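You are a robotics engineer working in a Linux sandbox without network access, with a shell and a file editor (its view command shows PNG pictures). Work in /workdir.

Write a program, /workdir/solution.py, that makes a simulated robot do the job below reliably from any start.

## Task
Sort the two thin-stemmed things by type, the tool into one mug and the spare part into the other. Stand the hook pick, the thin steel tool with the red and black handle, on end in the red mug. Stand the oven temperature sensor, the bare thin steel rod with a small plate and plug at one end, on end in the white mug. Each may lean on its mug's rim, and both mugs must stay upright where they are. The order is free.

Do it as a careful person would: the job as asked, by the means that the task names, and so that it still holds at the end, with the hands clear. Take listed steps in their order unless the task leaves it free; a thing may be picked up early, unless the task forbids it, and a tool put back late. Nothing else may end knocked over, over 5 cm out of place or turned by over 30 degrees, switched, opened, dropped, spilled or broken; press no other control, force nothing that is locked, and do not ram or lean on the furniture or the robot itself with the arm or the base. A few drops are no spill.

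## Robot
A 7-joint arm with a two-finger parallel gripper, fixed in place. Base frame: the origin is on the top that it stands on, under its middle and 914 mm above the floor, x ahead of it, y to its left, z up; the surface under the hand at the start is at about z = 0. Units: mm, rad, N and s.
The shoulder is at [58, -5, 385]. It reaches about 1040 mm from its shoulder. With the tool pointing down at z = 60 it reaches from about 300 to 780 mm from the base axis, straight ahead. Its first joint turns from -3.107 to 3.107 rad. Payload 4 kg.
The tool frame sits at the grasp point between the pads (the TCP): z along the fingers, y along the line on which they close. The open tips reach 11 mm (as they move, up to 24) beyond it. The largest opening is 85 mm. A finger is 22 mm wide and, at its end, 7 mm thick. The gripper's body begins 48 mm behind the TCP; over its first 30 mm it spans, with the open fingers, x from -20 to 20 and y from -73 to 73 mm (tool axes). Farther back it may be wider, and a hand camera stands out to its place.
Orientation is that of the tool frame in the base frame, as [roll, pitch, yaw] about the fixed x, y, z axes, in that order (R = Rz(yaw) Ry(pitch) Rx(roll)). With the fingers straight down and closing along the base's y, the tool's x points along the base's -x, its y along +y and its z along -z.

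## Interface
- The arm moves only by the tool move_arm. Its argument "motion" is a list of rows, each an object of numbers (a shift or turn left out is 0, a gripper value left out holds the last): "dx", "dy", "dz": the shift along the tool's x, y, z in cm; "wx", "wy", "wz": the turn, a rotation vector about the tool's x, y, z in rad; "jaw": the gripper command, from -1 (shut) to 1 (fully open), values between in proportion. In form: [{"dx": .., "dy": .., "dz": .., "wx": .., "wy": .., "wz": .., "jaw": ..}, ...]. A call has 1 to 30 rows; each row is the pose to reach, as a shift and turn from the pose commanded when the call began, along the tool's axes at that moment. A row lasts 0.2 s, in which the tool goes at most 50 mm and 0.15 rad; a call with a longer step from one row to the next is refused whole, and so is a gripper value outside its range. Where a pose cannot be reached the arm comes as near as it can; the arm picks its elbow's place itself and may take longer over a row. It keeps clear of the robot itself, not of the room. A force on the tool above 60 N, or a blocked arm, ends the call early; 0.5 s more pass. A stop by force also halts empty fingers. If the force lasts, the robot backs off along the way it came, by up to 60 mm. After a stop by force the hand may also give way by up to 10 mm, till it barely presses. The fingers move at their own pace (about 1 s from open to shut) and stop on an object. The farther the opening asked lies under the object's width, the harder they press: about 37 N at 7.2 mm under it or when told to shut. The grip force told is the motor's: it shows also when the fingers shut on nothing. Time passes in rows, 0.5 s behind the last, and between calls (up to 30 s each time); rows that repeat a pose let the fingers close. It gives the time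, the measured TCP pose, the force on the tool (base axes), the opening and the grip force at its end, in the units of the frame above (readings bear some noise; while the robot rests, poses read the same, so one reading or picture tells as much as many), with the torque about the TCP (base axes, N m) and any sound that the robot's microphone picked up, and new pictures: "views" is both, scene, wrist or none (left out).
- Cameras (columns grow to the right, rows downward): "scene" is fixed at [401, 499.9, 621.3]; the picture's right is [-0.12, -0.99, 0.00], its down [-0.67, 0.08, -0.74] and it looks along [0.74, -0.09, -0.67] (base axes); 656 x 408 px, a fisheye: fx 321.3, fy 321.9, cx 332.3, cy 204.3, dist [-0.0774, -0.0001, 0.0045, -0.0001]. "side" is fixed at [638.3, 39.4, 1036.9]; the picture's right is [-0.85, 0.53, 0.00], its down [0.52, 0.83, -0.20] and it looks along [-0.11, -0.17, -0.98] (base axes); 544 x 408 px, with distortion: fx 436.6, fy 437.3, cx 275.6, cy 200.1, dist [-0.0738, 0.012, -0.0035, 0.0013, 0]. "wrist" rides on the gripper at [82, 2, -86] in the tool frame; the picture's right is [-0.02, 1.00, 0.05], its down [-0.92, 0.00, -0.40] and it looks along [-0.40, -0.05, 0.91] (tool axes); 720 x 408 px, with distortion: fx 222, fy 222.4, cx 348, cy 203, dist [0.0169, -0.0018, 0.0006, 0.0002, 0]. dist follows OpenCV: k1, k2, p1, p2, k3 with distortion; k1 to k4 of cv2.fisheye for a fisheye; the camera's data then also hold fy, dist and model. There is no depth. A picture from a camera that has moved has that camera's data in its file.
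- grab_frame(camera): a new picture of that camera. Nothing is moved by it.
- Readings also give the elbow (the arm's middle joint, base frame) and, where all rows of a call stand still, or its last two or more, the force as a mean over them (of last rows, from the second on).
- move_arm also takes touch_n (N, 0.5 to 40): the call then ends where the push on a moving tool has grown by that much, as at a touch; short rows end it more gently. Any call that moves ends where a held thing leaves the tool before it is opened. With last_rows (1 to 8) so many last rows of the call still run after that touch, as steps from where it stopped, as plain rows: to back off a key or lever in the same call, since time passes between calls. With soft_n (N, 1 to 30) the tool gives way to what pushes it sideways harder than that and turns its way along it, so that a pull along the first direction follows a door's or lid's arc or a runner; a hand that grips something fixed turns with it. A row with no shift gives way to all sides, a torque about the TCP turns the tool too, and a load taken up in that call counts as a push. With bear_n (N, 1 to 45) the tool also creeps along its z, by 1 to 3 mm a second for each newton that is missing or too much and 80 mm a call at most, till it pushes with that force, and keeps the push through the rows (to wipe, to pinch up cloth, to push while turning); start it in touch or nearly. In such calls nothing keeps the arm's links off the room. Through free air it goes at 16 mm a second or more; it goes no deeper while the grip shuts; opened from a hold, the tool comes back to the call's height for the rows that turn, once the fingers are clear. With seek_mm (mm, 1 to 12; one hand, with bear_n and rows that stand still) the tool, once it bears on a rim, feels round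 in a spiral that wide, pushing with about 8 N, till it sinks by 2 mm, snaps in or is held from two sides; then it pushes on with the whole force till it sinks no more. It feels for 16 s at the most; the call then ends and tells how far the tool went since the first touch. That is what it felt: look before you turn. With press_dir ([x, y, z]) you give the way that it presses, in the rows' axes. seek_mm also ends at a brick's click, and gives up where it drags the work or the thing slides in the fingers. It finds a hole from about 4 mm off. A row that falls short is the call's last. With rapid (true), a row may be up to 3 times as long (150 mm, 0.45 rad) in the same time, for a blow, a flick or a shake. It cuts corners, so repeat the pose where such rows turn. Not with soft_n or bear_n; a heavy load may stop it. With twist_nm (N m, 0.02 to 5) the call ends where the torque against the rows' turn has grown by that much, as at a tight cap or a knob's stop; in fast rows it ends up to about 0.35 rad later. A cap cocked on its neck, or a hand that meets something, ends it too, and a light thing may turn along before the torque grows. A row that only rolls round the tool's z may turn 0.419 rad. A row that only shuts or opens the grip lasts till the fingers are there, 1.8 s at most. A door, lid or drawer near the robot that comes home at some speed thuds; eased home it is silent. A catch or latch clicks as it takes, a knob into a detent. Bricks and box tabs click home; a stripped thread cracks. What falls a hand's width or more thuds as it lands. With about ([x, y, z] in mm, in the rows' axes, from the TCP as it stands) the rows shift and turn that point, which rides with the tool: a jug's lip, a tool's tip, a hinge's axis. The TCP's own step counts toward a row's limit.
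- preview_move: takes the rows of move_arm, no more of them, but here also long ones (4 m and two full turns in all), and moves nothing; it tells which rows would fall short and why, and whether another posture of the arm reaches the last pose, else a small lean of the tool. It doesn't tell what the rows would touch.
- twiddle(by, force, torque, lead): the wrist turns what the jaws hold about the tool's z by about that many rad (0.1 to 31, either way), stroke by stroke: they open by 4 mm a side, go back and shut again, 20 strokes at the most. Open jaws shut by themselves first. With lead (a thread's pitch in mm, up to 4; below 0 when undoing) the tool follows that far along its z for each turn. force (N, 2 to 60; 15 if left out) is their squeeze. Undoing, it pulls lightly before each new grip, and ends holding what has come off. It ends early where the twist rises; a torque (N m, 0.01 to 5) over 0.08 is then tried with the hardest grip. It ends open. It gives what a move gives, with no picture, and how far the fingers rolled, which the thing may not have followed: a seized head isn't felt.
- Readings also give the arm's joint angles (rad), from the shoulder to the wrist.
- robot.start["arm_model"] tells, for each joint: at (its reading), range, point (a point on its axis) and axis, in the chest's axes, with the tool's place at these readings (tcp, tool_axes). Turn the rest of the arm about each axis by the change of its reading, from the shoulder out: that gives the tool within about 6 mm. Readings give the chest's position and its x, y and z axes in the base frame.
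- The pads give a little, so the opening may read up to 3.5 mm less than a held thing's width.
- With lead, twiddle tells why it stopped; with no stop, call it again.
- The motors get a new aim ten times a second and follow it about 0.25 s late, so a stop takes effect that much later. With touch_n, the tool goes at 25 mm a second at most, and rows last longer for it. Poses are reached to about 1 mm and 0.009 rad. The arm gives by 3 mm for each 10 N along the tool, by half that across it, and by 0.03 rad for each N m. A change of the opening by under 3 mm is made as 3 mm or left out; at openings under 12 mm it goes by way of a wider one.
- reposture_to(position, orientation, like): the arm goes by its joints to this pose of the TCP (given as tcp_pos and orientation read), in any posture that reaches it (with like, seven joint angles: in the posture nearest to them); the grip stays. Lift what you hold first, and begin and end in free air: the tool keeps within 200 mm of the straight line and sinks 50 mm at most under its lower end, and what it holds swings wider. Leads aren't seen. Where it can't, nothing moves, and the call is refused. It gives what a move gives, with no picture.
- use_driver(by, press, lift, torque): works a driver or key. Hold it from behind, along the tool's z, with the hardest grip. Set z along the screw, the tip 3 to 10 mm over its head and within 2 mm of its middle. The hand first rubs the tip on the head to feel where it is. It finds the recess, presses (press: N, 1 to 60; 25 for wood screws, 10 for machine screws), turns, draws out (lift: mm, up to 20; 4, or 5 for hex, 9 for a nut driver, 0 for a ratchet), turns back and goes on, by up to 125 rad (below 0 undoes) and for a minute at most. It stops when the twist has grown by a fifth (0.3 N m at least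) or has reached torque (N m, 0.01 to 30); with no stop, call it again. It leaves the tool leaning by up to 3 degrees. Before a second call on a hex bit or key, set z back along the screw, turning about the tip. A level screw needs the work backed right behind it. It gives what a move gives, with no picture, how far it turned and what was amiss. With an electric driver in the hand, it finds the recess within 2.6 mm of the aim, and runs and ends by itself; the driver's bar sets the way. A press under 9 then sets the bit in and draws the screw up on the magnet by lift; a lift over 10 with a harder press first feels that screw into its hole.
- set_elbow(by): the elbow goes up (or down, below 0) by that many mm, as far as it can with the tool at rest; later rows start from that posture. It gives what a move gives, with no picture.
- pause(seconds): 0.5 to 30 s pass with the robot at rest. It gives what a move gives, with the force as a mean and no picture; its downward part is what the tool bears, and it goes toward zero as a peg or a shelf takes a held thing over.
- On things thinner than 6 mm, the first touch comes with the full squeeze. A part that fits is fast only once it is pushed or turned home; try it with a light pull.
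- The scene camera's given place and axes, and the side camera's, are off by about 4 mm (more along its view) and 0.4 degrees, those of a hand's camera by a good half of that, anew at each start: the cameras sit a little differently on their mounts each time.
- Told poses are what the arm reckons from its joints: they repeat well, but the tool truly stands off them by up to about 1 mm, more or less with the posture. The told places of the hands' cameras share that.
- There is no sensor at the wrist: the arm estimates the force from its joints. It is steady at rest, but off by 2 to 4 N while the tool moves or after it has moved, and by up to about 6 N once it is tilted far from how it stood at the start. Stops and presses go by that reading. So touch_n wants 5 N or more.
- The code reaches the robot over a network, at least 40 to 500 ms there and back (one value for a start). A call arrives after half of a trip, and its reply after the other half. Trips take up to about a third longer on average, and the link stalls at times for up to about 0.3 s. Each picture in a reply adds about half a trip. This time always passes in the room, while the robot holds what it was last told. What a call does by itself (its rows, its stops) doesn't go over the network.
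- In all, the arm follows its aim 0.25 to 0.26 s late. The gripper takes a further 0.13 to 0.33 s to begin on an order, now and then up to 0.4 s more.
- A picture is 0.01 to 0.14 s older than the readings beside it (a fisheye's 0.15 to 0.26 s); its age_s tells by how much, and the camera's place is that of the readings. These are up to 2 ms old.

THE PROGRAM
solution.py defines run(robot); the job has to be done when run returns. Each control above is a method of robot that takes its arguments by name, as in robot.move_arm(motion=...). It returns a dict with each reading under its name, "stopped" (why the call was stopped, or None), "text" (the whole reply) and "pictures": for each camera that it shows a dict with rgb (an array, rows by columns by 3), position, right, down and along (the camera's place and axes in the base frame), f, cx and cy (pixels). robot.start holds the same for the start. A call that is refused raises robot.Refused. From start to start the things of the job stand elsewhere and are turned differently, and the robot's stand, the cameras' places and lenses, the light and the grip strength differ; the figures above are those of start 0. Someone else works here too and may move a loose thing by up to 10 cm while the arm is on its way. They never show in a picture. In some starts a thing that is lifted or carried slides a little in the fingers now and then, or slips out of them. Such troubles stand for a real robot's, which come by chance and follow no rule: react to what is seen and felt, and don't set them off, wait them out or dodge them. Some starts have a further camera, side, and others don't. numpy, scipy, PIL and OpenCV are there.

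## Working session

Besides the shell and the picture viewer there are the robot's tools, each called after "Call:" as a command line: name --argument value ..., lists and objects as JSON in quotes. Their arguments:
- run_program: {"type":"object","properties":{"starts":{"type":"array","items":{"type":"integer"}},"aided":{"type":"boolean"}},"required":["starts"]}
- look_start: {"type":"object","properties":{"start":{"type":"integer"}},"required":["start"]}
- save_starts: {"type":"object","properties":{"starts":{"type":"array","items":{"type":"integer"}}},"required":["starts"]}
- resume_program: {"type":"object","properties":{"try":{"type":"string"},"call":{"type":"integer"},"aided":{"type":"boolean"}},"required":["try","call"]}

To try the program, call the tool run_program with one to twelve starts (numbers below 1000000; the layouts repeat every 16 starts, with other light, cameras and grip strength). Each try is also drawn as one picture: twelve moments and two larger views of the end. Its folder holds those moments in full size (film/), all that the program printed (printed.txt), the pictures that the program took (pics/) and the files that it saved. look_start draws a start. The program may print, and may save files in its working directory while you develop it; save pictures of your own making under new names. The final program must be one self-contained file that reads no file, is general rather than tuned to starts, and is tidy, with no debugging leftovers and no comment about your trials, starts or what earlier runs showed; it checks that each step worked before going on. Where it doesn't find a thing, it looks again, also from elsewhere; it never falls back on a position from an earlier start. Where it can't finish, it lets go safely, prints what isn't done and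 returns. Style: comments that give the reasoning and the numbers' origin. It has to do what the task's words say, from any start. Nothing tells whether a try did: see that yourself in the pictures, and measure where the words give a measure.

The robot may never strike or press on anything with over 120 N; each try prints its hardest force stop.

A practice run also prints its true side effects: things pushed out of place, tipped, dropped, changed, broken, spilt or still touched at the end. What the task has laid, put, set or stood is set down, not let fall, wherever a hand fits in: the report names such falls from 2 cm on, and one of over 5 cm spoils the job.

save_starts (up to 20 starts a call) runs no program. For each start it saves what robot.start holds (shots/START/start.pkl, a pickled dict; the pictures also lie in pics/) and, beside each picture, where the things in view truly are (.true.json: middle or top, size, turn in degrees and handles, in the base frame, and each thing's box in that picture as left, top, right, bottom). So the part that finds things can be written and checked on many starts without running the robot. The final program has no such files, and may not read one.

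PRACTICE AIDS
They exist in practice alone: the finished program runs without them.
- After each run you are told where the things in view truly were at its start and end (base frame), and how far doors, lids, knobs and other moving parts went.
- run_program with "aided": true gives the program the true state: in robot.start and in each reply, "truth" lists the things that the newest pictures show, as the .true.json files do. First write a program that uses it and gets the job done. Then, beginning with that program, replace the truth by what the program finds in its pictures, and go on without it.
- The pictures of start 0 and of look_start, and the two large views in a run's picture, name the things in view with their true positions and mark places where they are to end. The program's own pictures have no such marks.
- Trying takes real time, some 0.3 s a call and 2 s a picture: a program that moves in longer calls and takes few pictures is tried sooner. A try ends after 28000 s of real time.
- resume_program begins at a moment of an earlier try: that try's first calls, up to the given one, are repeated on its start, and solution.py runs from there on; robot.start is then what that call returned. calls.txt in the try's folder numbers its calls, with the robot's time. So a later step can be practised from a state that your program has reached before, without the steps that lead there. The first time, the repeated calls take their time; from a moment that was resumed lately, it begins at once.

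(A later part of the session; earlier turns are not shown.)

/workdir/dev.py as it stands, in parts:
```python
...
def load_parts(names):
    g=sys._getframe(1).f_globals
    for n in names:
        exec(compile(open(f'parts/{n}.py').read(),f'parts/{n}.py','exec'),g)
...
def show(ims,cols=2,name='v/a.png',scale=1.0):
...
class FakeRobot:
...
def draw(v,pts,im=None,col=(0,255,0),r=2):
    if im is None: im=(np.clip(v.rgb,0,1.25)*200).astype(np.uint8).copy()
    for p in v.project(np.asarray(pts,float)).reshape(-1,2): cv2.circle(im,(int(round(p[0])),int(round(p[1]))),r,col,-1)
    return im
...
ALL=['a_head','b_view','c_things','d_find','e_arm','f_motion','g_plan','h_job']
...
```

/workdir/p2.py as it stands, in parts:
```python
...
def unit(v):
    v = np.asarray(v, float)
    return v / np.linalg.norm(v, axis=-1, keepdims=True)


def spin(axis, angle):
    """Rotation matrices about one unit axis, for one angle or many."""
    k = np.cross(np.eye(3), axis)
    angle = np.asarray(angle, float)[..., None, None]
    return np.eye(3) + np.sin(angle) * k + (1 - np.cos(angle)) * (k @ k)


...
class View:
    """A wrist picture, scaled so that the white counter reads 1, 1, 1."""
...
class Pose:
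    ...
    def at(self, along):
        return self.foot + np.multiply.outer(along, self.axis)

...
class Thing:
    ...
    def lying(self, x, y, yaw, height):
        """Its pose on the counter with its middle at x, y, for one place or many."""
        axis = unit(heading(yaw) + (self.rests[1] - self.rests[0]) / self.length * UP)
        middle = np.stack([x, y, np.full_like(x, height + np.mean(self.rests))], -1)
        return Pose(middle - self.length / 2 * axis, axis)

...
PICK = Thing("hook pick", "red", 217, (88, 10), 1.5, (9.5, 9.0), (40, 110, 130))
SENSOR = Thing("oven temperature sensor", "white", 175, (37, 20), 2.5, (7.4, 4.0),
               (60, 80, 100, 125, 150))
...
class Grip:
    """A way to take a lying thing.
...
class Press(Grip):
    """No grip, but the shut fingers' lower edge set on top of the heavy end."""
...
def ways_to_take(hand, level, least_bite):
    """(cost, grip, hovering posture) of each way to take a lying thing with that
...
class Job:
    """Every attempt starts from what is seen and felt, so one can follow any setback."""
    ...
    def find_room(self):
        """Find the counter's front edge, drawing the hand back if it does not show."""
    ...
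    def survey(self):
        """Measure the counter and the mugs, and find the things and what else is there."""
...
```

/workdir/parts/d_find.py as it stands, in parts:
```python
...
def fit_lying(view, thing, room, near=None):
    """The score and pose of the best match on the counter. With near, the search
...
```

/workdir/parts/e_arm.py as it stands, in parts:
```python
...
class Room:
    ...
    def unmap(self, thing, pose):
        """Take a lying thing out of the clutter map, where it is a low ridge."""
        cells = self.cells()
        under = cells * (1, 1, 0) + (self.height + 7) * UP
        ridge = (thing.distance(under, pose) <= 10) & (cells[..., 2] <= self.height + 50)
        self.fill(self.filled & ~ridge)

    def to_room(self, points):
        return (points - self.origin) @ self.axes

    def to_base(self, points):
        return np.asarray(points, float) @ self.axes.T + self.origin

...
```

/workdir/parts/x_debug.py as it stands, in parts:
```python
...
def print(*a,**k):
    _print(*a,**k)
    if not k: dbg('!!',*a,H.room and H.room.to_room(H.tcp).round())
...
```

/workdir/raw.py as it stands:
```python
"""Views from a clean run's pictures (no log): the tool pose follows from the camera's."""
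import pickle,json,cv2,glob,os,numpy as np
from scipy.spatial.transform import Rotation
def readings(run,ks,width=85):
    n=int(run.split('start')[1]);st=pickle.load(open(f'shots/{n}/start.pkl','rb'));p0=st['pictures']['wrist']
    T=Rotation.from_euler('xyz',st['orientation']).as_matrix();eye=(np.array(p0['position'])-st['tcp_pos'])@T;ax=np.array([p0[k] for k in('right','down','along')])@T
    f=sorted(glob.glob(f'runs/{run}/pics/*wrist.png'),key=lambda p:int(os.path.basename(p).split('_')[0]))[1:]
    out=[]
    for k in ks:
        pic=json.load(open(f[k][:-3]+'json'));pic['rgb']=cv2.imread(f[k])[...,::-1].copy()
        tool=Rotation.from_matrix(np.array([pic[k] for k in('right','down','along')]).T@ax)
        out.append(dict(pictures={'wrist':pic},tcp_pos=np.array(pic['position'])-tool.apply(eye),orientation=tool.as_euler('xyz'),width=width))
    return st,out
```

Call:
run_program --starts '[640008,640009,640010,640011,640012,640013,640014,640015]'

```text
start 640008: the program ran to its end; ended at 328 s after 129 calls; force stops 0; side effects: none; picture: runs/045_start640008/film.png
truly, at the start (base frame, mm): hook pick middle [311.0, -602.0, 5.0], turned -130.0 degrees; mug middle [357.0, -297.0, 42.0], turned 123.0 degrees; oven temperature sensor middle [295.0, -735.0, 1.0], turned 60.0 degrees; mug middle [155.0, -470.0, 42.0], turned 45.0 degrees; driver chuck middle [403.0, -415.0, 193.0], turned to -0.0 degrees (shut 0.0, open 360.0); driver trigger middle [468.0, -411.0, 150.0], slid to -0.0 (shut 0.0, open 7.0); direction switch middle [487.0, -406.0, 169.0], slid to -4.0 (shut -4.0, open 4.0); impact driver middle [487.0, -410.0, 136.0], turned -177.0 degrees; battery pack middle [492.0, -410.0, 15.0], turned -177.0 degrees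; range knob middle [442.0, -514.0, 10.0], turned 148.0 degrees; knob bezel middle [510.0, -501.0, -1.0], turned 157.0 degrees
truly, at the end (base frame, mm): hook pick middle [331.0, -321.0, 103.0], turned -164.0 degrees; mug middle [357.0, -297.0, 42.0], turned 123.0 degrees; oven temperature sensor middle [118.0, -496.0, 85.0], turned 30.0 degrees; mug middle [155.0, -470.0, 42.0], turned 45.0 degrees; direction switch middle [487.0, -406.0, 169.0], slid to -4.0 (shut -4.0, open 4.0); driver chuck middle [403.0, -415.0, 193.0], turned to -0.0 degrees (shut 0.0, open 360.0); driver trigger middle [468.0, -411.0, 150.0], slid to -0.0 (shut 0.0, open 7.0); impact driver middle [487.0, -410.0, 136.0], turned -177.0 degrees; battery pack release button middle [548.0, -407.0, 22.0], turned to -0.0 degrees (shut 0.0, open 14.0); battery pack middle [492.0, -410.0, 15.0], turned -177.0 degrees
truly, parts that move: driver chuck turns from 0 (shut) to 360 (open) degrees: -0 at the start, -0 to -0 on the way, -0 at the end; driver trigger slides from 0 (shut) to 7 (open) mm: -0 at the start, -0 to -0 on the way, -0 at the end; direction switch slides from -4 (shut) to 4 (open) mm: -4 at the start, -4 to -4 on the way, -4 at the end; battery pack release button turns from 0 (shut) to 14 (open) degrees: -0 at the start, -0 to -0 on the way, -0 at the end; pliers handle turns from 0 (shut) to 32 (open) degrees: -0 at the start, -0 to -0 on the way, -0 at the end; mixer whisk turns from 0 (shut) to 360 (open) degrees: -0 at the start, -0 to -0 on the way, -0 at the end; frother button slides from 0 (shut) to 2 (open) mm: -0 at the start, -0 to -0 on the way, -0 at the end; outlet test button slides from 0 (shut) to 2 (open) mm: -0 at the start, -0 to -0 on the way, -0 at the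 end
Looking again: the oven temperature sensor is not where it was.

start 640009: the program ran to its end; ended at 319 s after 139 calls; force stops 0; side effects: none; picture: runs/045_start640009/film.png
truly, at the start (base frame, mm): hook pick middle [648.0, -253.0, 6.0], turned -79.0 degrees; mug middle [507.0, -25.0, 43.0], turned -64.0 degrees; oven temperature sensor middle [745.0, -285.0, 2.0], turned 101.0 degrees; mug middle [443.0, -254.0, 43.0], turned -166.0 degrees; driver chuck middle [543.0, 33.0, 194.0], turned to -0.0 degrees (shut 0.0, open 360.0); impact driver middle [624.0, 11.0, 136.0], turned 165.0 degrees; battery pack middle [629.0, 10.0, 16.0], turned 165.0 degrees; battery pack release button middle [683.0, -4.0, 23.0], turned to -0.0 degrees (shut 0.0, open 14.0)
truly, at the end (base frame, mm): hook pick middle [481.0, -40.0, 105.0], turned -120.0 degrees; mug middle [507.0, -25.0, 43.0], turned -64.0 degrees; oven temperature sensor middle [467.0, -276.0, 84.0], turned 105.0 degrees; mug middle [443.0, -254.0, 43.0], turned -166.0 degrees; driver chuck middle [543.0, 33.0, 194.0], turned to -0.0 degrees (shut 0.0, open 360.0); direction switch middle [626.0, 15.0, 170.0], slid to -4.0 (shut -4.0, open 4.0); impact driver middle [624.0, 11.0, 136.0], turned 165.0 degrees
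truly, parts that move: driver chuck turns from 0 (shut) to 360 (open) degrees: -0 at the start, -0 to -0 on the way, -0 at the end; battery pack release button turns from 0 (shut) to 14 (open) degrees: -0 at the start, -0 to -0 on the way, -0 at the end; direction switch slides from -4 (shut) to 4 (open) mm: -4 at the start, -4 to -4 on the way, -4 at the end; driver trigger slides from 0 (shut) to 7 (open) mm: -0 at the start, -0 to -0 on the way, -0 at the end; microwave start key slides from 0 (shut) to 2 (open) mm: -0 at the start, -0 to -0 on the way, -0 at the end; microwave nine key slides from 0 (shut) to 2 (open) mm: -0 at the start, -0 to -0 on the way, -0 at the end; microwave six key slides from 0 (shut) to 2 (open) mm: -0 at the start, -0 to -0 on the way, -0 at the end; microwave zero key slides from 0 (shut) to 2 (open) mm: -0 at the start, -0 to -0 on the way, -0 at the end
Looking again: the hook pick slipped out of the fingers.

start 640010: the program ran to its end; ended at 304 s after 120 calls; force stops 0; side effects: none; picture: runs/045_start640010/film.png
truly, at the start (base frame, mm): hook pick middle [675.0, -128.0, 9.0], turned -66.0 degrees; mug middle [474.0, 96.0, 46.0], turned -177.0 degrees; oven temperature sensor middle [834.0, -194.0, 5.0], turned 101.0 degrees; mug middle [453.0, -46.0, 46.0], turned 55.0 degrees; driver chuck middle [588.0, 92.0, 197.0], turned to -0.0 degrees (shut 0.0, open 360.0); impact driver middle [650.0, 149.0, 140.0], turned -138.0 degrees; range knob middle [692.0, 65.0, 13.0], turned -175.0 degrees; battery pack middle [654.0, 152.0, 19.0], turned -138.0 degrees; milk frother middle [344.0, -398.0, 168.0], turned -155.0 degrees; corkscrew button middle [239.0, -364.0, 220.0], slid to -0.0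 (shut 0.0, open 2.0); knob bezel middle [724.0, 129.0, 3.0], turned -124.0 degrees; range knob middle [782.0, 61.0, 13.0], turned 102.0 degrees
truly, at the end (base frame, mm): hook pick middle [495.0, 60.0, 105.0], turned -89.0 degrees; mug middle [474.0, 96.0, 46.0], turned -177.0 degrees; oven temperature sensor middle [443.0, -88.0, 88.0], turned 90.0 degrees; mug middle [453.0, -46.0, 46.0], turned 55.0 degrees; driver chuck middle [588.0, 92.0, 197.0], turned to -0.0 degrees (shut 0.0, open 360.0); direction switch middle [648.0, 152.0, 173.0], slid to -4.0 (shut -4.0, open 4.0); driver trigger middle [636.0, 136.0, 154.0], slid to -0.0 (shut 0.0, open 7.0); impact driver middle [650.0, 149.0, 140.0], turned -138.0 degrees; battery pack middle [654.0, 152.0, 19.0], turned -138.0 degrees; battery pack release button middle [695.0, 189.0, 26.0], turned to -0.0 degrees (shut 0.0, open 14.0)
truly, parts that move: driver chuck turns from 0 (shut) to 360 (open) degrees: -0 at the start, -0 to -0 on the way, -0 at the end; corkscrew button slides from 0 (shut) to 2 (open) mm: -0 at the start, -0 to -0 on the way, -0 at the end; direction switch slides from -4 (shut) to 4 (open) mm: -4 at the start, -4 to -4 on the way, -4 at the end; driver trigger slides from 0 (shut) to 7 (open) mm: -0 at the start, -0 to -0 on the way, -0 at the end; battery pack release button turns from 0 (shut) to 14 (open) degrees: -0 at the start, -0 to -0 on the way, -0 at the end; microwave start key slides from 0 (shut) to 2 (open) mm: -0 at the start, -0 to -0 on the way, -0 at the end; microwave nine key slides from 0 (shut) to 2 (open) mm: -0 at the start, -0 to -0 on the way, -0 at the end; microwave zero key slides from 0 (shut) to 2 (open) mm: -0 at the start, -0 to -0 on the way, -0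 at the end

start 640011: the program ran to its end; ended at 302 s after 126 calls; force stops 0; side effects: none; picture: runs/045_start640011/film.png
truly, at the start (base frame, mm): hook pick middle [656.0, -128.0, 4.0], turned -57.0 degrees; mug middle [475.0, 64.0, 41.0], turned -70.0 degrees; oven temperature sensor middle [807.0, -199.0, 0.0], turned 79.0 degrees; mug middle [448.0, -105.0, 41.0], turned -174.0 degrees; driver chuck middle [589.0, 80.0, 192.0], turned to -0.0 degrees (shut 0.0, open 360.0); direction switch middle [650.0, 140.0, 168.0], slid to -4.0 (shut -4.0, open 4.0); driver trigger middle [637.0, 123.0, 149.0], slid to -0.0 (shut 0.0, open 7.0); impact driver middle [652.0, 136.0, 134.0], turned -138.0 degrees; battery pack middle [655.0, 139.0, 14.0], turned -138.0 degrees; range knob middle [684.0, 43.0, 9.0], turned -131.0 degrees; knob bezel middle [722.0, 105.0, -2.0], turned -137.0 degrees
truly, at the end (base frame, mm): hook pick middle [452.0, 50.0, 104.0], turned -118.0 degrees; mug middle [475.0, 64.0, 41.0], turned -70.0 degrees; oven temperature sensor middle [478.0, -129.0, 83.0], turned 120.0 degrees; mug middle [448.0, -105.0, 41.0], turned -174.0 degrees; driver chuck middle [589.0, 80.0, 192.0], turned to -0.0 degrees (shut 0.0, open 360.0); direction switch middle [650.0, 140.0, 168.0], slid to -4.0 (shut -4.0, open 4.0); driver trigger middle [637.0, 123.0, 149.0], slid to -0.0 (shut 0.0, open 7.0); impact driver middle [652.0, 136.0, 134.0], turned -138.0 degrees
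truly, parts that move: driver chuck turns from 0 (shut) to 360 (open) degrees: -0 at the start, -0 to -0 on the way, -0 at the end; direction switch slides from -4 (shut) to 4 (open) mm: -4 at the start, -4 to -4 on the way, -4 at the end; driver trigger slides from 0 (shut) to 7 (open) mm: -0 at the start, -0 to -0 on the way, -0 at the end; corkscrew button slides from 0 (shut) to 2 (open) mm: -0 at the start, -0 to -0 on the way, -0 at the end; battery pack release button turns from 0 (shut) to 14 (open) degrees: -0 at the start, -0 to -0 on the way, -0 at the end; microwave start key slides from 0 (shut) to 2 (open) mm: -0 at the start, -0 to -0 on the way, -0 at the end; microwave nine key slides from 0 (shut) to 2 (open) mm: -0 at the start, -0 to -0 on the way, -0 at the end; microwave six key slides from 0 (shut) to 2 (open) mm: -0 at the start, -0 to -0 on the way, -0 at the end
Looking again: the oven temperature sensor is not where it was.

start 640012: the program ran to its end; ended at 394 s after 152 calls; force stops 0; side effects: none; picture: runs/045_start640012/film.png
truly, at the start (base frame, mm): hook pick middle [701.0, -162.0, 9.0], turned -51.0 degrees; mug middle [494.0, 21.0, 47.0], turned 49.0 degrees; oven temperature sensor middle [863.0, -238.0, 5.0], turned 106.0 degrees; mug middle [472.0, -128.0, 47.0], turned -177.0 degrees; driver chuck middle [602.0, 29.0, 197.0], turned to -0.0 degrees (shut 0.0, open 360.0); direction switch middle [656.0, 94.0, 173.0], slid to -4.0 (shut -4.0, open 4.0); driver trigger middle [646.0, 76.0, 154.0], slid to -0.0 (shut 0.0, open 7.0); impact driver middle [659.0, 91.0, 140.0], turned -133.0 degrees; battery pack middle [662.0, 94.0, 19.0], turned -133.0 degrees; battery pack release button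 middle [700.0, 135.0, 26.0], turned to -0.0 degrees (shut 0.0, open 14.0)
truly, at the end (base frame, mm): hook pick middle [485.0, -29.0, 108.0], turned -86.0 degrees; mug middle [494.0, 21.0, 47.0], turned 49.0 degrees; oven temperature sensor middle [504.0, -152.0, 89.0], turned 121.0 degrees; mug middle [472.0, -128.0, 47.0], turned -177.0 degrees; driver chuck middle [602.0, 29.0, 197.0], turned to -0.0 degrees (shut 0.0, open 360.0); direction switch middle [656.0, 94.0, 173.0], slid to -4.0 (shut -4.0, open 4.0); driver trigger middle [646.0, 76.0, 154.0], slid to -0.0 (shut 0.0, open 7.0); impact driver middle [659.0, 91.0, 140.0], turned -133.0 degrees; battery pack middle [662.0, 94.0, 19.0], turned -133.0 degrees; battery pack release button middle [700.0, 135.0, 26.0], turned to -0.0 degrees (shut 0.0, open 14.0)
truly, parts that move: driver chuck turns from 0 (shut) to 360 (open) degrees: -0 at the start, -0 to -0 on the way, -0 at the end; direction switch slides from -4 (shut) to 4 (open) mm: -4 at the start, -4 to -4 on the way, -4 at the end; driver trigger slides from 0 (shut) to 7 (open) mm: -0 at the start, -0 to -0 on the way, -0 at the end; battery pack release button turns from 0 (shut) to 14 (open) degrees: -0 at the start, -0 to -0 on the way, -0 at the end; microwave start key slides from 0 (shut) to 2 (open) mm: -0 at the start, -0 to -0 on the way, -0 at the end; microwave nine key slides from 0 (shut) to 2 (open) mm: -0 at the start, -0 to -0 on the way, -0 at the end; microwave six key slides from 0 (shut) to 2 (open) mm: -0 at the start, -0 to -0 on the way, -0 at the end; microwave zero key slides from 0 (shut) to 2 (open) mm: -0 at the start, -0 to -0 on the way, -0 at the end
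Looking again: the oven temperature sensor is not where it was.

start 640013: the program ran to its end; ended at 835 s after 316 calls; force stops 0; side effects: none; picture: runs/045_start640013/film.png
truly, at the start (base frame, mm): hook pick middle [642.0, -176.0, 0.0], turned -63.0 degrees; mug middle [446.0, -11.0, 38.0], turned -122.0 degrees; oven temperature sensor middle [846.0, -213.0, -4.0], turned 83.0 degrees; mug middle [432.0, -143.0, 38.0], turned -177.0 degrees; driver chuck middle [580.0, 36.0, 188.0], turned to -0.0 degrees (shut 0.0, open 360.0); driver trigger middle [630.0, 77.0, 145.0], slid to -0.0 (shut 0.0, open 7.0); impact driver middle [645.0, 90.0, 131.0], turned -141.0 degrees; range knob middle [676.0, -11.0, 4.0], turned -118.0 degrees; battery pack middle [648.0, 93.0, 10.0], turned -141.0 degrees; milk frother middle [309.0, -445.0, 159.0], turned 159.0 degrees; knob bezel middle [735.0, 43.0, -6.0], turned -157.0 degrees
truly, at the end (base frame, mm): hook pick middle [423.0, -16.0, 95.0], turned -152.0 degrees; mug middle [446.0, -10.0, 38.0], turned -122.0 degrees; oven temperature sensor middle [447.0, -171.0, 79.0], turned 75.0 degrees; mug middle [432.0, -143.0, 38.0], turned -177.0 degrees; driver chuck middle [580.0, 36.0, 188.0], turned to -0.0 degrees (shut 0.0, open 360.0); direction switch middle [643.0, 93.0, 164.0], slid to -4.0 (shut -4.0, open 4.0); driver trigger middle [630.0, 77.0, 145.0], slid to -0.0 (shut 0.0, open 7.0); impact driver middle [645.0, 90.0, 131.0], turned -141.0 degrees; battery pack middle [648.0, 93.0, 10.0], turned -141.0 degrees; battery pack release button middle [692.0, 128.0, 17.0], turned to -0.0 degrees (shut 0.0, open 14.0)
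truly, parts that move: driver chuck turns from 0 (shut) to 360 (open) degrees: -0 at the start, -0 to -0 on the way, -0 at the end; driver trigger slides from 0 (shut) to 7 (open) mm: -0 at the start, -0 to -0 on the way, -0 at the end; direction switch slides from -4 (shut) to 4 (open) mm: -4 at the start, -4 to -4 on the way, -4 at the end; battery pack release button turns from 0 (shut) to 14 (open) degrees: -0 at the start, -0 to -0 on the way, -0 at the end; microwave start key slides from 0 (shut) to 2 (open) mm: -0 at the start, -0 to -0 on the way, -0 at the end; microwave nine key slides from 0 (shut) to 2 (open) mm: -0 at the start, -0 to -0 on the way, -0 at the end; microwave zero key slides from 0 (shut) to 2 (open) mm: -0 at the start, -0 to -0 on the way, -0 at the end; microwave six key slides from 0 (shut) to 2 (open) mm: -0 at the start, -0 to -0 on the way, -0 at the end
Looking again: the fingers missed the oven temperature sensor.
Starting over: the fingers cannot get at the oven temperature sensor.
Looking again: the fingers missed the hook pick.
Starting over: the fingers cannot get at the oven temperature sensor.
Looking again: the oven temperature sensor slipped out of the fingers.
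Starting over: the fingers cannot get at the oven temperature sensor.
Starting over: the fingers cannot get at the oven temperature sensor.
Starting over: the fingers cannot get at the oven temperature sensor.
Looking again: the oven temperature sensor slipped out of the fingers.
Looking again: the oven temperature sensor slipped out of the fingers.
Looking again: the oven temperature sensor slipped out of the fingers.
Looking again: the oven temperature sensor slipped out of the fingers.
Looking again: the oven temperature sensor slipped out of the fingers.

start 640014: the program ran to its end; ended at 322 s after 125 calls; force stops 0; side effects: none; picture: runs/045_start640014/film.png
truly, at the start (base frame, mm): hook pick middle [319.0, -487.0, 7.0], turned -124.0 degrees; mug middle [327.0, -205.0, 44.0], turned -53.0 degrees; oven temperature sensor middle [380.0, -635.0, 3.0], turned 158.0 degrees; mug middle [146.0, -338.0, 44.0], turned 60.0 degrees; direction switch middle [465.0, -271.0, 171.0], slid to -4.0 (shut -4.0, open 4.0); driver chuck middle [381.0, -257.0, 195.0], turned to -0.0 degrees (shut 0.0, open 360.0); driver trigger middle [444.0, -271.0, 152.0], slid to -0.0 (shut 0.0, open 7.0); impact driver middle [463.0, -275.0, 138.0], turned 168.0 degrees; battery pack middle [468.0, -276.0, 17.0], turned 168.0 degrees; knob bezel middle [524.0, -350.0, 1.0], turned -169.0 degrees; range knob middle [474.0, -392.0, 11.0], turned 177.0 degrees; knob bezel middle [627.0, -396.0, 1.0], turned -152.0 degrees; pliers middle [581.0, -424.0, 4.0], turned 101.0 degrees
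truly, at the end (base frame, mm): hook pick middle [295.0, -160.0, 105.0], turned 119.0 degrees; mug middle [327.0, -205.0, 44.0], turned -53.0 degrees; oven temperature sensor middle [108.0, -344.0, 87.0], turned -1.0 degrees; mug middle [146.0, -338.0, 44.0], turned 60.0 degrees; driver chuck middle [381.0, -257.0, 195.0], turned to -0.0 degrees (shut 0.0, open 360.0); direction switch middle [465.0, -271.0, 171.0], slid to -4.0 (shut -4.0, open 4.0); driver trigger middle [444.0, -271.0, 152.0], slid to -0.0 (shut 0.0, open 7.0); impact driver middle [463.0, -275.0, 138.0], turned 168.0 degrees
truly, parts that move: direction switch slides from -4 (shut) to 4 (open) mm: -4 at the start, -4 to -4 on the way, -4 at the end; driver chuck turns from 0 (shut) to 360 (open) degrees: -0 at the start, -0 to -0 on the way, -0 at the end; driver trigger slides from 0 (shut) to 7 (open) mm: -0 at the start, -0 to -0 on the way, -0 at the end; battery pack release button turns from 0 (shut) to 14 (open) degrees: -0 at the start, -0 to -0 on the way, -0 at the end; pliers handle turns from 0 (shut) to 32 (open) degrees: 0 at the start, 0 to 0 on the way, 0 at the end; pan drawer slides from 0 (shut) to 400 (open) mm: 0 at the start, 0 to 0 on the way, 0 at the end; mixer speed dial turns from 0 (shut) to 120 (open) degrees: 0 at the start, 0 to 0 on the way, 0 at the end; mixer head turns from 0 (shut) to 45 (open) degrees: -0 at the start, -0 to -0 on the way, -0 at the end
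Looking again: the fingers missed the oven temperature sensor.

start 640015: the program ran to its end; ended at 246 s after 116 calls; force stops 0; side effects: none; picture: runs/045_start640015/film.png
truly, at the start (base frame, mm): hook pick middle [559.0, -212.0, 7.0], turned -86.0 degrees; mug middle [379.0, -43.0, 45.0], turned -119.0 degrees; oven temperature sensor middle [740.0, -220.0, 3.0], turned -106.0 degrees; mug middle [354.0, -166.0, 45.0], turned 180.0 degrees; driver chuck middle [464.0, 29.0, 195.0], turned to -0.0 degrees (shut 0.0, open 360.0); direction switch middle [547.0, 45.0, 171.0], slid to -4.0 (shut -4.0, open 4.0); driver trigger middle [528.0, 39.0, 152.0], slid to -0.0 (shut 0.0, open 7.0); impact driver middle [547.0, 41.0, 138.0], turned -172.0 degrees; battery pack middle [551.0, 42.0, 17.0], turned -172.0 degrees; battery pack release button middle [607.0, 50.0, 24.0], turned to -0.0 degrees (shut 0.0, open 14.0); knob bezel middle [653.0, 25.0, 1.0], turned -130.0 degrees; range knob middle [622.0, -76.0, 12.0], turned -149.0 degrees; range knob middle [700.0, -27.0, 12.0], turned 138.0 degrees; knob bezel middle [758.0, 53.0, 1.0], turned -94.0 degrees; pliers middle [757.0, -3.0, 4.0], turned 144.0 degrees
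truly, at the end (base frame, mm): hook pick middle [350.0, -33.0, 105.0], turned -175.0 degrees; mug middle [379.0, -43.0, 45.0], turned -119.0 degrees; oven temperature sensor middle [347.0, -179.0, 86.0], turned 28.0 degrees; mug middle [354.0, -166.0, 45.0], turned 180.0 degrees; driver chuck middle [464.0, 29.0, 195.0], turned to -0.0 degrees (shut 0.0, open 360.0); direction switch middle [547.0, 45.0, 171.0], slid to -4.0 (shut -4.0, open 4.0); driver trigger middle [528.0, 39.0, 152.0], slid to -0.0 (shut 0.0, open 7.0); impact driver middle [547.0, 41.0, 138.0], turned -172.0 degrees
truly, parts that move: driver chuck turns from 0 (shut) to 360 (open) degrees: -0 at the start, -0 to -0 on the way, -0 at the end; direction switch slides from -4 (shut) to 4 (open) mm: -4 at the start, -4 to -4 on the way, -4 at the end; driver trigger slides from 0 (shut) to 7 (open) mm: -0 at the start, -0 to -0 on the way, -0 at the end; battery pack release button turns from 0 (shut) to 14 (open) degrees: -0 at the start, -0 to -0 on the way, -0 at the end; microwave start key slides from 0 (shut) to 2 (open) mm: -0 at the start, -0 to -0 on the way, -0 at the end; microwave nine key slides from 0 (shut) to 2 (open) mm: -0 at the start, -0 to -0 on the way, -0 at the end; microwave zero key slides from 0 (shut) to 2 (open) mm: -0 at the start, -0 to -0 on the way, -0 at the end; microwave six key slides from 0 (shut) to 2 (open) mm: -0 at the start, -0 to -0 on the way, -0 at the end
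Looking again: the hook pick slipped out of the fingers.
```

Call:
save_starts --starts '[640013]'

```text
shots/640013: start.pkl, pics/000_scene.true.json, pics/000_wrist.true.json, pics/000_side.true.json
```

```bash
cd /workdir && export OMP_NUM_THREADS=1 OPENBLAS_NUM_THREADS=1 && cat > t_n.py <<'E'
from dev import *
from raw import readings
load_parts(ALL)
np.set_printoptions(precision=2,suppress=True,linewidth=200)
run='045_start640013'
N=len(glob.glob(f'runs/{run}/pics/*wrist.png'))-1
st,R=readings(run,range(N),40)
V=[View(r) for r in R]
job=Job(FakeRobot(640013));job.find_room();room=job.room
it=iter(V[:4]);job.overlook=lambda *a:next(it)
job.survey();print(room.end,room.height,room.to_room(np.array([846,-213,0.])))
tp=SENSOR.lying(846,-213,np.radians(83+180),room.height)
for k,v in enumerate(V):
    s2,p2=fit_lying(v,SENSOR,room,tp)
    if s2>.45: tp=p2
    print(k,room.to_room(v.eye).round().astype(int).tolist(),*((round(s2,2),room.to_room(p2.at([0,175]))[:,:2].round().astype(int).tolist()) if s2>.35 else ()),end=' | ')
E
python t_n.py
```

```text
897.9999999999998 -0.5 [ 831.92 -384.54    0.5 ]
0 [387, -138, 476] | 1 [445, 151, 482] 0.4 [[841, -293], [811, -466]] | 2 [700, 110, 447] 0.7 [[845, -294], [814, -466]] | 3 [739, -141, 459] 0.85 [[839, -291], [811, -464]] | 4 [791, -283, 275] 0.73 [[841, -294], [812, -467]] | 5 [799, -272, 152] 0.7 [[845, -299], [811, -471]] | 6 [818, -276, 101] | 7 [804, -307, 218] 0.74 [[866, -245], [834, -418]] | 8 [803, -254, 262] 0.86 [[866, -243], [834, -415]] | 9 [370, -83, 519] 0.4 [[867, -238], [839, -411]] | 10 [464, 167, 485] | 11 [696, 126, 469] 0.61 [[866, -239], [835, -411]] | 12 [722, -186, 447] 0.77 [[865, -240], [832, -412]] | 13 [585, -244, 258] | 14 [623, -266, 153] | 15 [618, -274, 103] | 16 [583, -244, 279] 0.48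 [[855, -256], [848, -431]] | 17 [632, -269, 143] | 18 [622, -277, 102] | 19 [455, -92, 310] | 20 [488, -69, 179] | 21 [509, -31, 356] | 22 [453, -15, 373] | 23 [805, -244, 255] 0.87 [[866, -245], [833, -417]] | 24 [372, -106, 459] | 25 [455, 196, 484] | 26 [677, 105, 473] 0.52 [[863, -238], [834, -410]] | 27 [725, -217, 447] 0.91 [[865, -242], [832, -414]] | 28 [833, -243, 244] 0.86 [[868, -241], [835, -413]] | 29 [798, -286, 153] 0.68 [[868, -251], [835, -423]] | 30 [815, -295, 115] 0.56 [[867, -252], [840, -425]] | 31 [795, -274, 267] 0.7 [[869, -241], [844, -414]] | 32 [442, -200, 473] | 33 [457, 170, 437] | 34 [711, 120, 524] 0.71 [[863, -236], [840, -409]] | 35 [723, -207, 455] 0.8 [[865, -240], [841, -414]] | 36 [830, -272, 255] 0.67 [[869, -241], [844, -414]] | 37 [408, -87, 511] | 38 [498, 129, 504] 0.54 [[861, -228], [839, -402]] | 39 [660, 137, 480] 0.63 [[862, -232], [838, -405]] | 40 [742, -200, 436] 0.81 [[865, -239], [840, -412]] | 41 [812, -259, 253] 0.78 [[868, -240], [843, -414]] | 42 [370, -89, 546] 0.44 [[758, -309], [898, -414]] | 43 [441, 148, 451] | 44 [675, 101, 432] 0.51 [[867, -241], [843, -415]] | 45 [718, -200, 417] | 46 [823, -263, 239] 0.9 [[865, -246], [840, -419]] | 47 [809, -263, 136] 0.61 [[866, -251], [843, -424]] | 48 [827, -269, 98] 0.54 [[866, -251], [843, -424]] | 49 [823, -260, 254] 0.91 [[864, -244], [841, -418]] | 50 [807, -262, 135] 0.57 [[864, -252], [843, -425]] | 51 [825, -270, 97] 0.51 [[864, -251], [842, -425]] | 52 [824, -253, 254] 0.97 [[863, -246], [841, -419]] | 53 [806, -264, 135] 0.61 [[864, -252], [842, -425]] | 54 [824, -271, 97] 0.5 [[863, -252], [840, -426]] | 55 [851, -248, 234] 0.8 [[864, -250], [844, -424]] | 56 [806, -269, 135] 0.67 [[864, -254], [845, -428]] | 57 [824, -274, 98] 0.51 [[863, -254], [845, -428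]] | 58 [829, -263, 259] 0.79 [[870, -249], [843, -422]] | 59 [794, -274, 148] 0.6 [[871, -254], [843, -427]] | 60 [813, -281, 111] 0.5 [[869, -255], [843, -428]] | 61 [569, -306, 224] | 62 [573, -365, 170] | 63 [571, -359, 131] | 64 [422, -191, 258] | 65 [464, -220, 260] | 66 [539, -205, 357] | 67 [406, -156, 370] | 68 [503, -68, 378] | 69 [407, -55, 373] | 70 [490, 134, 430] | 
```

```bash
cd /workdir && export OMP_NUM_THREADS=1 OPENBLAS_NUM_THREADS=1 && python - <<'E'
from dev import *
from raw import readings
st,R=readings('045_start640013',[4,5,6,7,17,15,46,48,60],40)
show([r['pictures']['wrist']['rgb'][0:340,110:610] for r in R],3)
E
sed -n 1,48p runs/045_start640013/calls.txt | cut -c1-60 | tr '\n' ';'; cat parts/c_things.py | head -90
```

```text
1 2.3 s reposture_to;2 3.1 s move_arm;3 7.6 s reposture_to;4 11.9 s reposture_to;5 16.2 s reposture_to;6 16.9 s move_arm;7 18.7 s reposture_to;8 20.3 s reposture_to;9 21.9 s reposture_to;10 22.6 s move_arm;11 25.9 s reposture_to;12 29.0 s reposture_to;13 29.8 s move_arm;14 41.0 s reposture_to;15 42.6 s reposture_to;16 43.4 s move_arm;17 63.2 s move_arm;18 66.5 s reposture_to;19 68.6 s reposture_to;20 70.9 s reposture_to;21 72.3 s reposture_to;22 73.5 s reposture_to;23 74.4 s reposture_to;24 75.2 s move_arm;25 77.0 s move_arm;26 78.9 s move_arm;27 85.0 s move_arm;28 85.8 s move_arm;29 86.8 s move_arm;30 88.1 s move_arm;31 90.5 s reposture_to;32 92.8 s reposture_to;33 93.6 s move_arm;34 95.5 s reposture_to;35 96.3 s move_arm;36 109.8 s reposture_to;37 113.2 s reposture_to;38 116.6 s reposture_to;39 117.3 s move_arm;40 120.8 s reposture_to;41 123.8 s reposture_to;42 124.6 s move_arm;43 127.4 s reposture_to;44 130.2 s reposture_to;45 131.0 s move_arm;46 132.8 s reposture_to;47 135.1 s reposture_to;48 136.6 s move_arm;# --------------------------------------------------------------------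 things

@dataclass
class Pose:
    """Where a thing is: the middle of its heavy end, and the way to its tip."""
    foot: np.ndarray
    axis: np.ndarray

    def at(self, along):
        return self.foot + np.multiply.outer(along, self.axis)

    @property
    def yaw(self):
        return np.arctan2(self.axis[1], self.axis[0])

    @property
    def lies(self):
        return self.axis[2] < 0.5

    def apart(self, other):
        return np.linalg.norm(self.at([20, 125]) - other.at([20, 125]), axis=1).max()


@dataclass(frozen=True)
class Thing:
    """A thing's shape, as measured in close pictures, from its heavy end on."""
    name: str
    mug: str
    length: float
    head: tuple        # length and half width of the heavy end
    stem: float        # radius
    rests: tuple       # height of the axis at foot and tip when it lies
    handholds: tuple   # places where the fingers fit, to shift it on the counter

    def lying(self, x, y, yaw, height):
        """Its pose on the counter with its middle at x, y, for one place or many."""
        axis = unit(heading(yaw) + (self.rests[1] - self.rests[0]) / self.length * UP)
        middle = np.stack([x, y, np.full_like(x, height + np.mean(self.rests))], -1)
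        return Pose(middle - self.length / 2 * axis, axis)

    def radius(self, along):
        return np.where(np.asarray(along) <= self.head[0], self.head[1], self.stem)

    def distance(self, points, pose):
        length, half_width = self.head
        head = line_distance(points, pose.at(half_width / 2), pose.at(length - 4)) - half_width
        return np.minimum(head, line_distance(points, pose.foot, pose.at(self.length)) - 4)


PICK = Thing("hook pick", "red", 217, (88, 10), 1.5, (9.5, 9.0), (40, 110, 130))
SENSOR = Thing("oven temperature sensor", "white", 175, (37, 20), 2.5, (7.4, 4.0),
               (60, 80, 100, 125, 150))

# The impact driver as balls (ahead, up, radius): battery, grip, head, chuck and bit.
DRIVER = [(-28, 25, 34), (18, 25, 34), (-15, 70, 22), (-15, 100, 18), (-13, 130, 18),
          (-8, 162, 24), (-30, 203, 28), (-5, 212, 29), (22, 201, 26), (48, 199, 14),
          (66, 199, 11), (86, 199, 6), (100, 199, 7), (116, 199, 7)]


@dataclass
class Mug:
    top: np.ndarray          # middle of the rim
    handle: float = None     # its heading, where seen

    RADIUS = 39              # outside; the wall is 4 thick
    HEIGHT = 95
    FLOOR = 8

    def distance(self, points):
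        body = post_distance(points, self.top, self.RADIUS)
        below_rim = self.top - 10 * UP
        if self.handle is None:
            return np.minimum(body, post_distance(points, below_rim, self.RADIUS + 38))
        loop = [post_distance(points, below_rim + (self.RADIUS + out) * heading(self.handle), 12)
                for out in (10, 28)]
        return np.min([body, *loop], 0)
```

View /workdir/v/a.png

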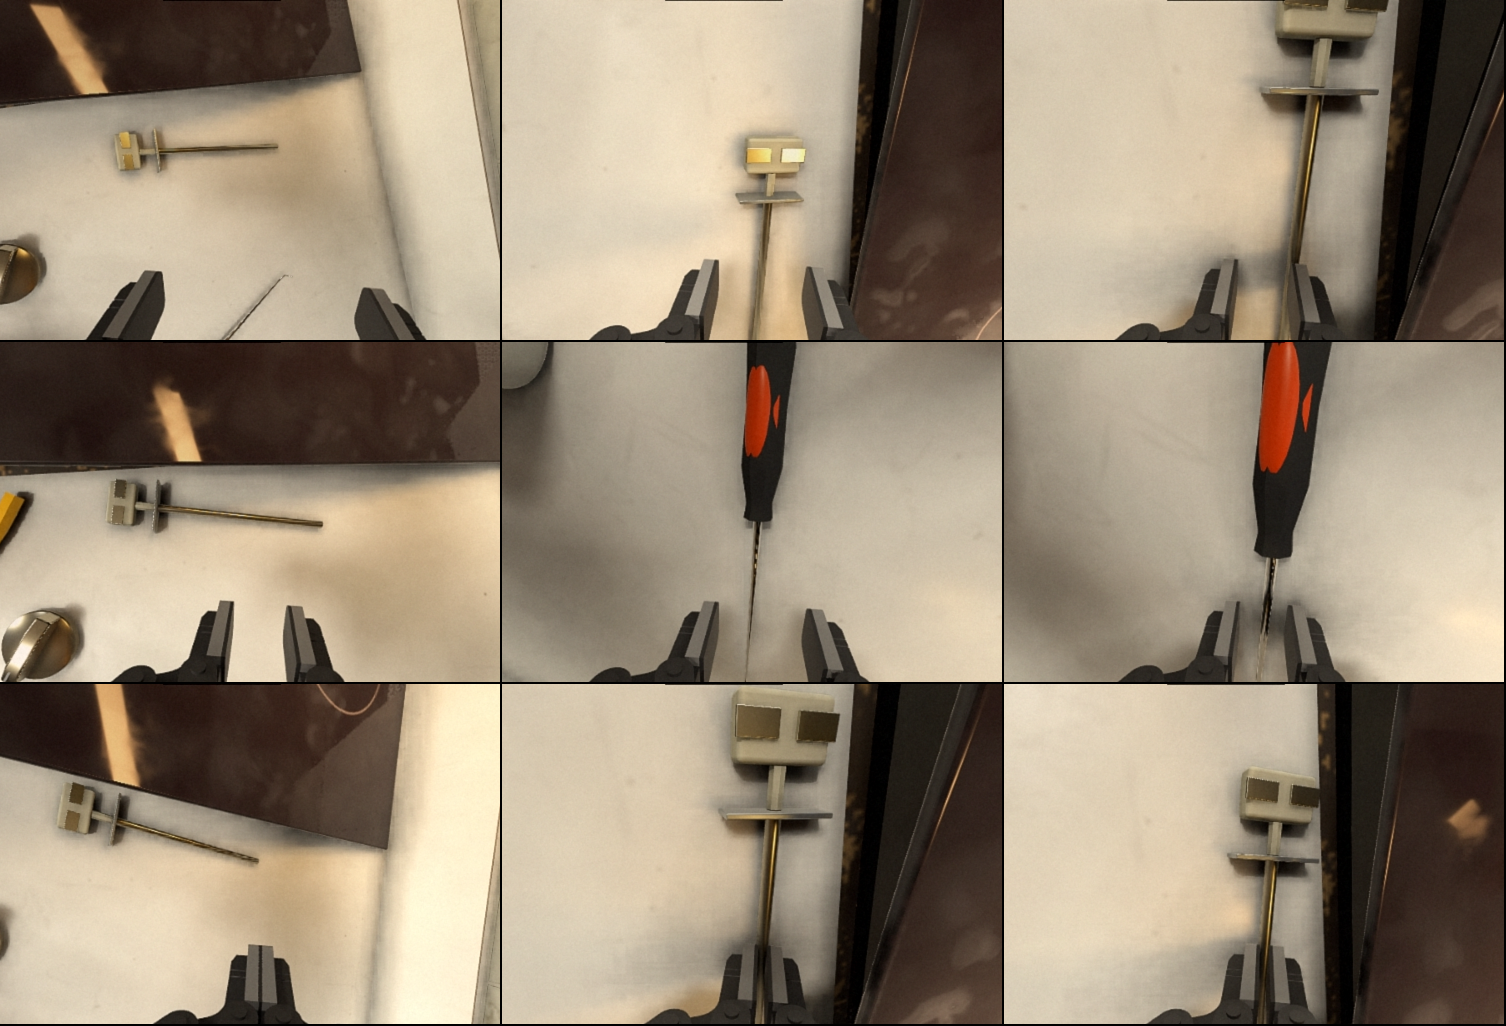

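```bash
cd /workdir && export OMP_NUM_THREADS=1 OPENBLAS_NUM_THREADS=1 && cat > t_s.py <<'E'
from dev import *
from raw import readings
load_parts(ALL)
np.set_printoptions(precision=2,suppress=True,linewidth=200)
run='045_start640013'
st,R=readings(run,range(4),85)
V=[View(r) for r in R]
job=Job(FakeRobot(640013));job.find_room();room=job.room;hand=job.hand
it=iter(V[:4]);job.overlook=lambda *a:next(it)
job.survey();room.unmap(SENSOR,room.things[SENSOR]);room.unmap(PICK,room.things[PICK]);hand.reading=dict(hand.reading,width=40)
def put(a,b):
    a,b=room.to_base((*a,0)),room.to_base((*b,0));d=unit(b-a);room.things[SENSOR]=SENSOR.lying(*(a+87.5*d)[:2],np.arctan2(d[1],d[0]),room.height)
for a,b in [((845,-299),(811,-471)),((864,-252),(842,-425)),((869,-241),(844,-414)),((876,-245),(870,-420)),((860,-420),(860,-245)),((870,-400),(880,-225)),((865,-330),(850,-500)),((876,-330),(850,-500))]:
    put(a,b);room.unmap(SENSOR,room.things[SENSOR]);G=[]
    for along,pitch,facing in itertools.product(SENSOR.handholds,np.radians([-30,-15,0,15,30]),(1,-1)):
        G+=[g for _,g,_ in ways_to_take(hand,Grip(SENSOR,along,pitch,facing=facing),1.0)]
    P=ways_to_take(hand,Press(SENSOR,along=10,pitch=0.0),0)
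    print(a,b,'grips',sorted({(round(float(g.bite),1),g.along,round(np.degrees(g.roll))) for g in G})[::-1][:4],'press',sorted({round(np.degrees(g.roll)) for _,g,_ in P}))
E
python t_s.py; python - <<'E'
from dev import *
from raw import readings
a=readings('042_start320023',[38,39],40)[1]+readings('045_start640013',[2,53],40)[1]
show([(255*(r['pictures']['wrist']['rgb']/255.)**.55).astype(np.uint8) for r in a],2)
E
```

```text
(845, -299) (811, -471) grips [(3.2, 60, -16), (2.8, 80, -16), (2.4, 100, -16), (2.4, 60, -20)] press [-50, -40, -30]
(864, -252) (842, -425) grips [] press []
(869, -241) (844, -414) grips [] press []
(876, -245) (870, -420) grips [] press []
(860, -420) (860, -245) grips [] press []
(870, -400) (880, -225) grips [] press []
(865, -330) (850, -500) grips [] press []
(876, -330) (850, -500) grips [] press []
```

View /workdir/v/a.png

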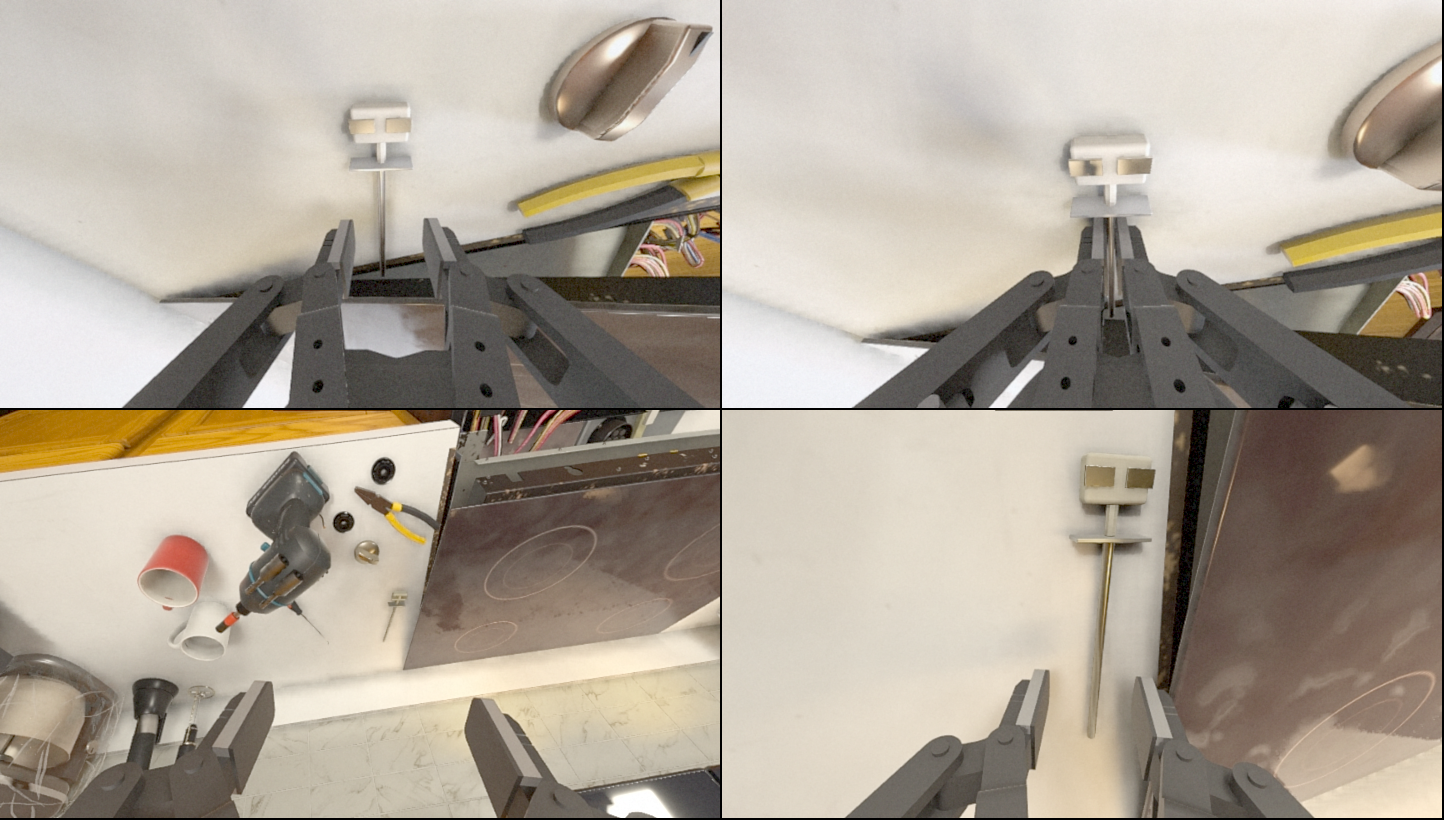

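```bash
cd /workdir && export OMP_NUM_THREADS=1 OPENBLAS_NUM_THREADS=1 && cp -r parts parts_bak6 && python - <<'E'
import glob,re,collections
S=collections.defaultdict(list)
for f in sorted(glob.glob('runs/*/debug.txt')):
    L=open(f).read().split('\n')
    for i,l in enumerate(L):
        m=re.match(r'\s+GRIP (\w+).* (\d+) p(-?\d+) r(-?\d+) b([\d.]+)',l)
        if m and m[1]=='oven':
            res='ok'
            for x in L[i+1:]:
                if 'GRIP' in x or 'locate' in x or 'stands' in x: break
                if x.startswith('!!'): res='slip' if 'slipped' in x else 'miss' if 'missed' in x else 'other';break
            S[min(int(float(m[5])*2)/2,4)].append(res)
for b in sorted(S): print(b,collections.Counter(S[b]))
E
grep -l DRAW runs/*/debug.txt; cat > t_g.py <<'E'
from dev import *
from raw import readings
load_parts(ALL)
ims=[]
for run,n,ks in(('045_start640013',640013,[53,5]),('042_start320023',320023,[38,2])):
    st,R=readings(run,[0,1,2,3]+ks,85);V=[View(r) for r in R]
    job=Job(FakeRobot(n));job.find_room();room=job.room;it=iter(V[:4]);job.overlook=lambda *a:next(it);job.survey()
    for v,r in zip(V[4:],R[4:]):
        im=(255*(r['pictures']['wrist']['rgb']/255.)**.55).astype(np.uint8);s=np.arange(0,560,12.)
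        for du,dz,c in((0,0,(0,255,0)),(0,-14,(255,0,0))):
            im=draw(v,room.to_base(np.c_[s*0+du,s,s*0+dz]@spin(X,1/6).T+(room.end-room.JUT,-room.DEPTH,6)),im,c,1)
        ims.append(draw(v,room.to_base(np.c_[s*0+room.end,-s,s*0]),im,(0,100,255),1))
show(ims)
E
python t_g.py
```

```text
1.5 Counter({'ok': 1})
2.5 Counter({'other': 2, 'ok': 1, 'slip': 1})
3.0 Counter({'ok': 8, 'other': 3, 'slip': 1})
3.5 Counter({'ok': 4, 'other': 2, 'slip': 1, 'miss': 1})
4 Counter({'ok': 56, 'slip': 22, 'other': 7, 'miss': 4})
runs/011_start16/debug.txt
runs/011_start27/debug.txt
```

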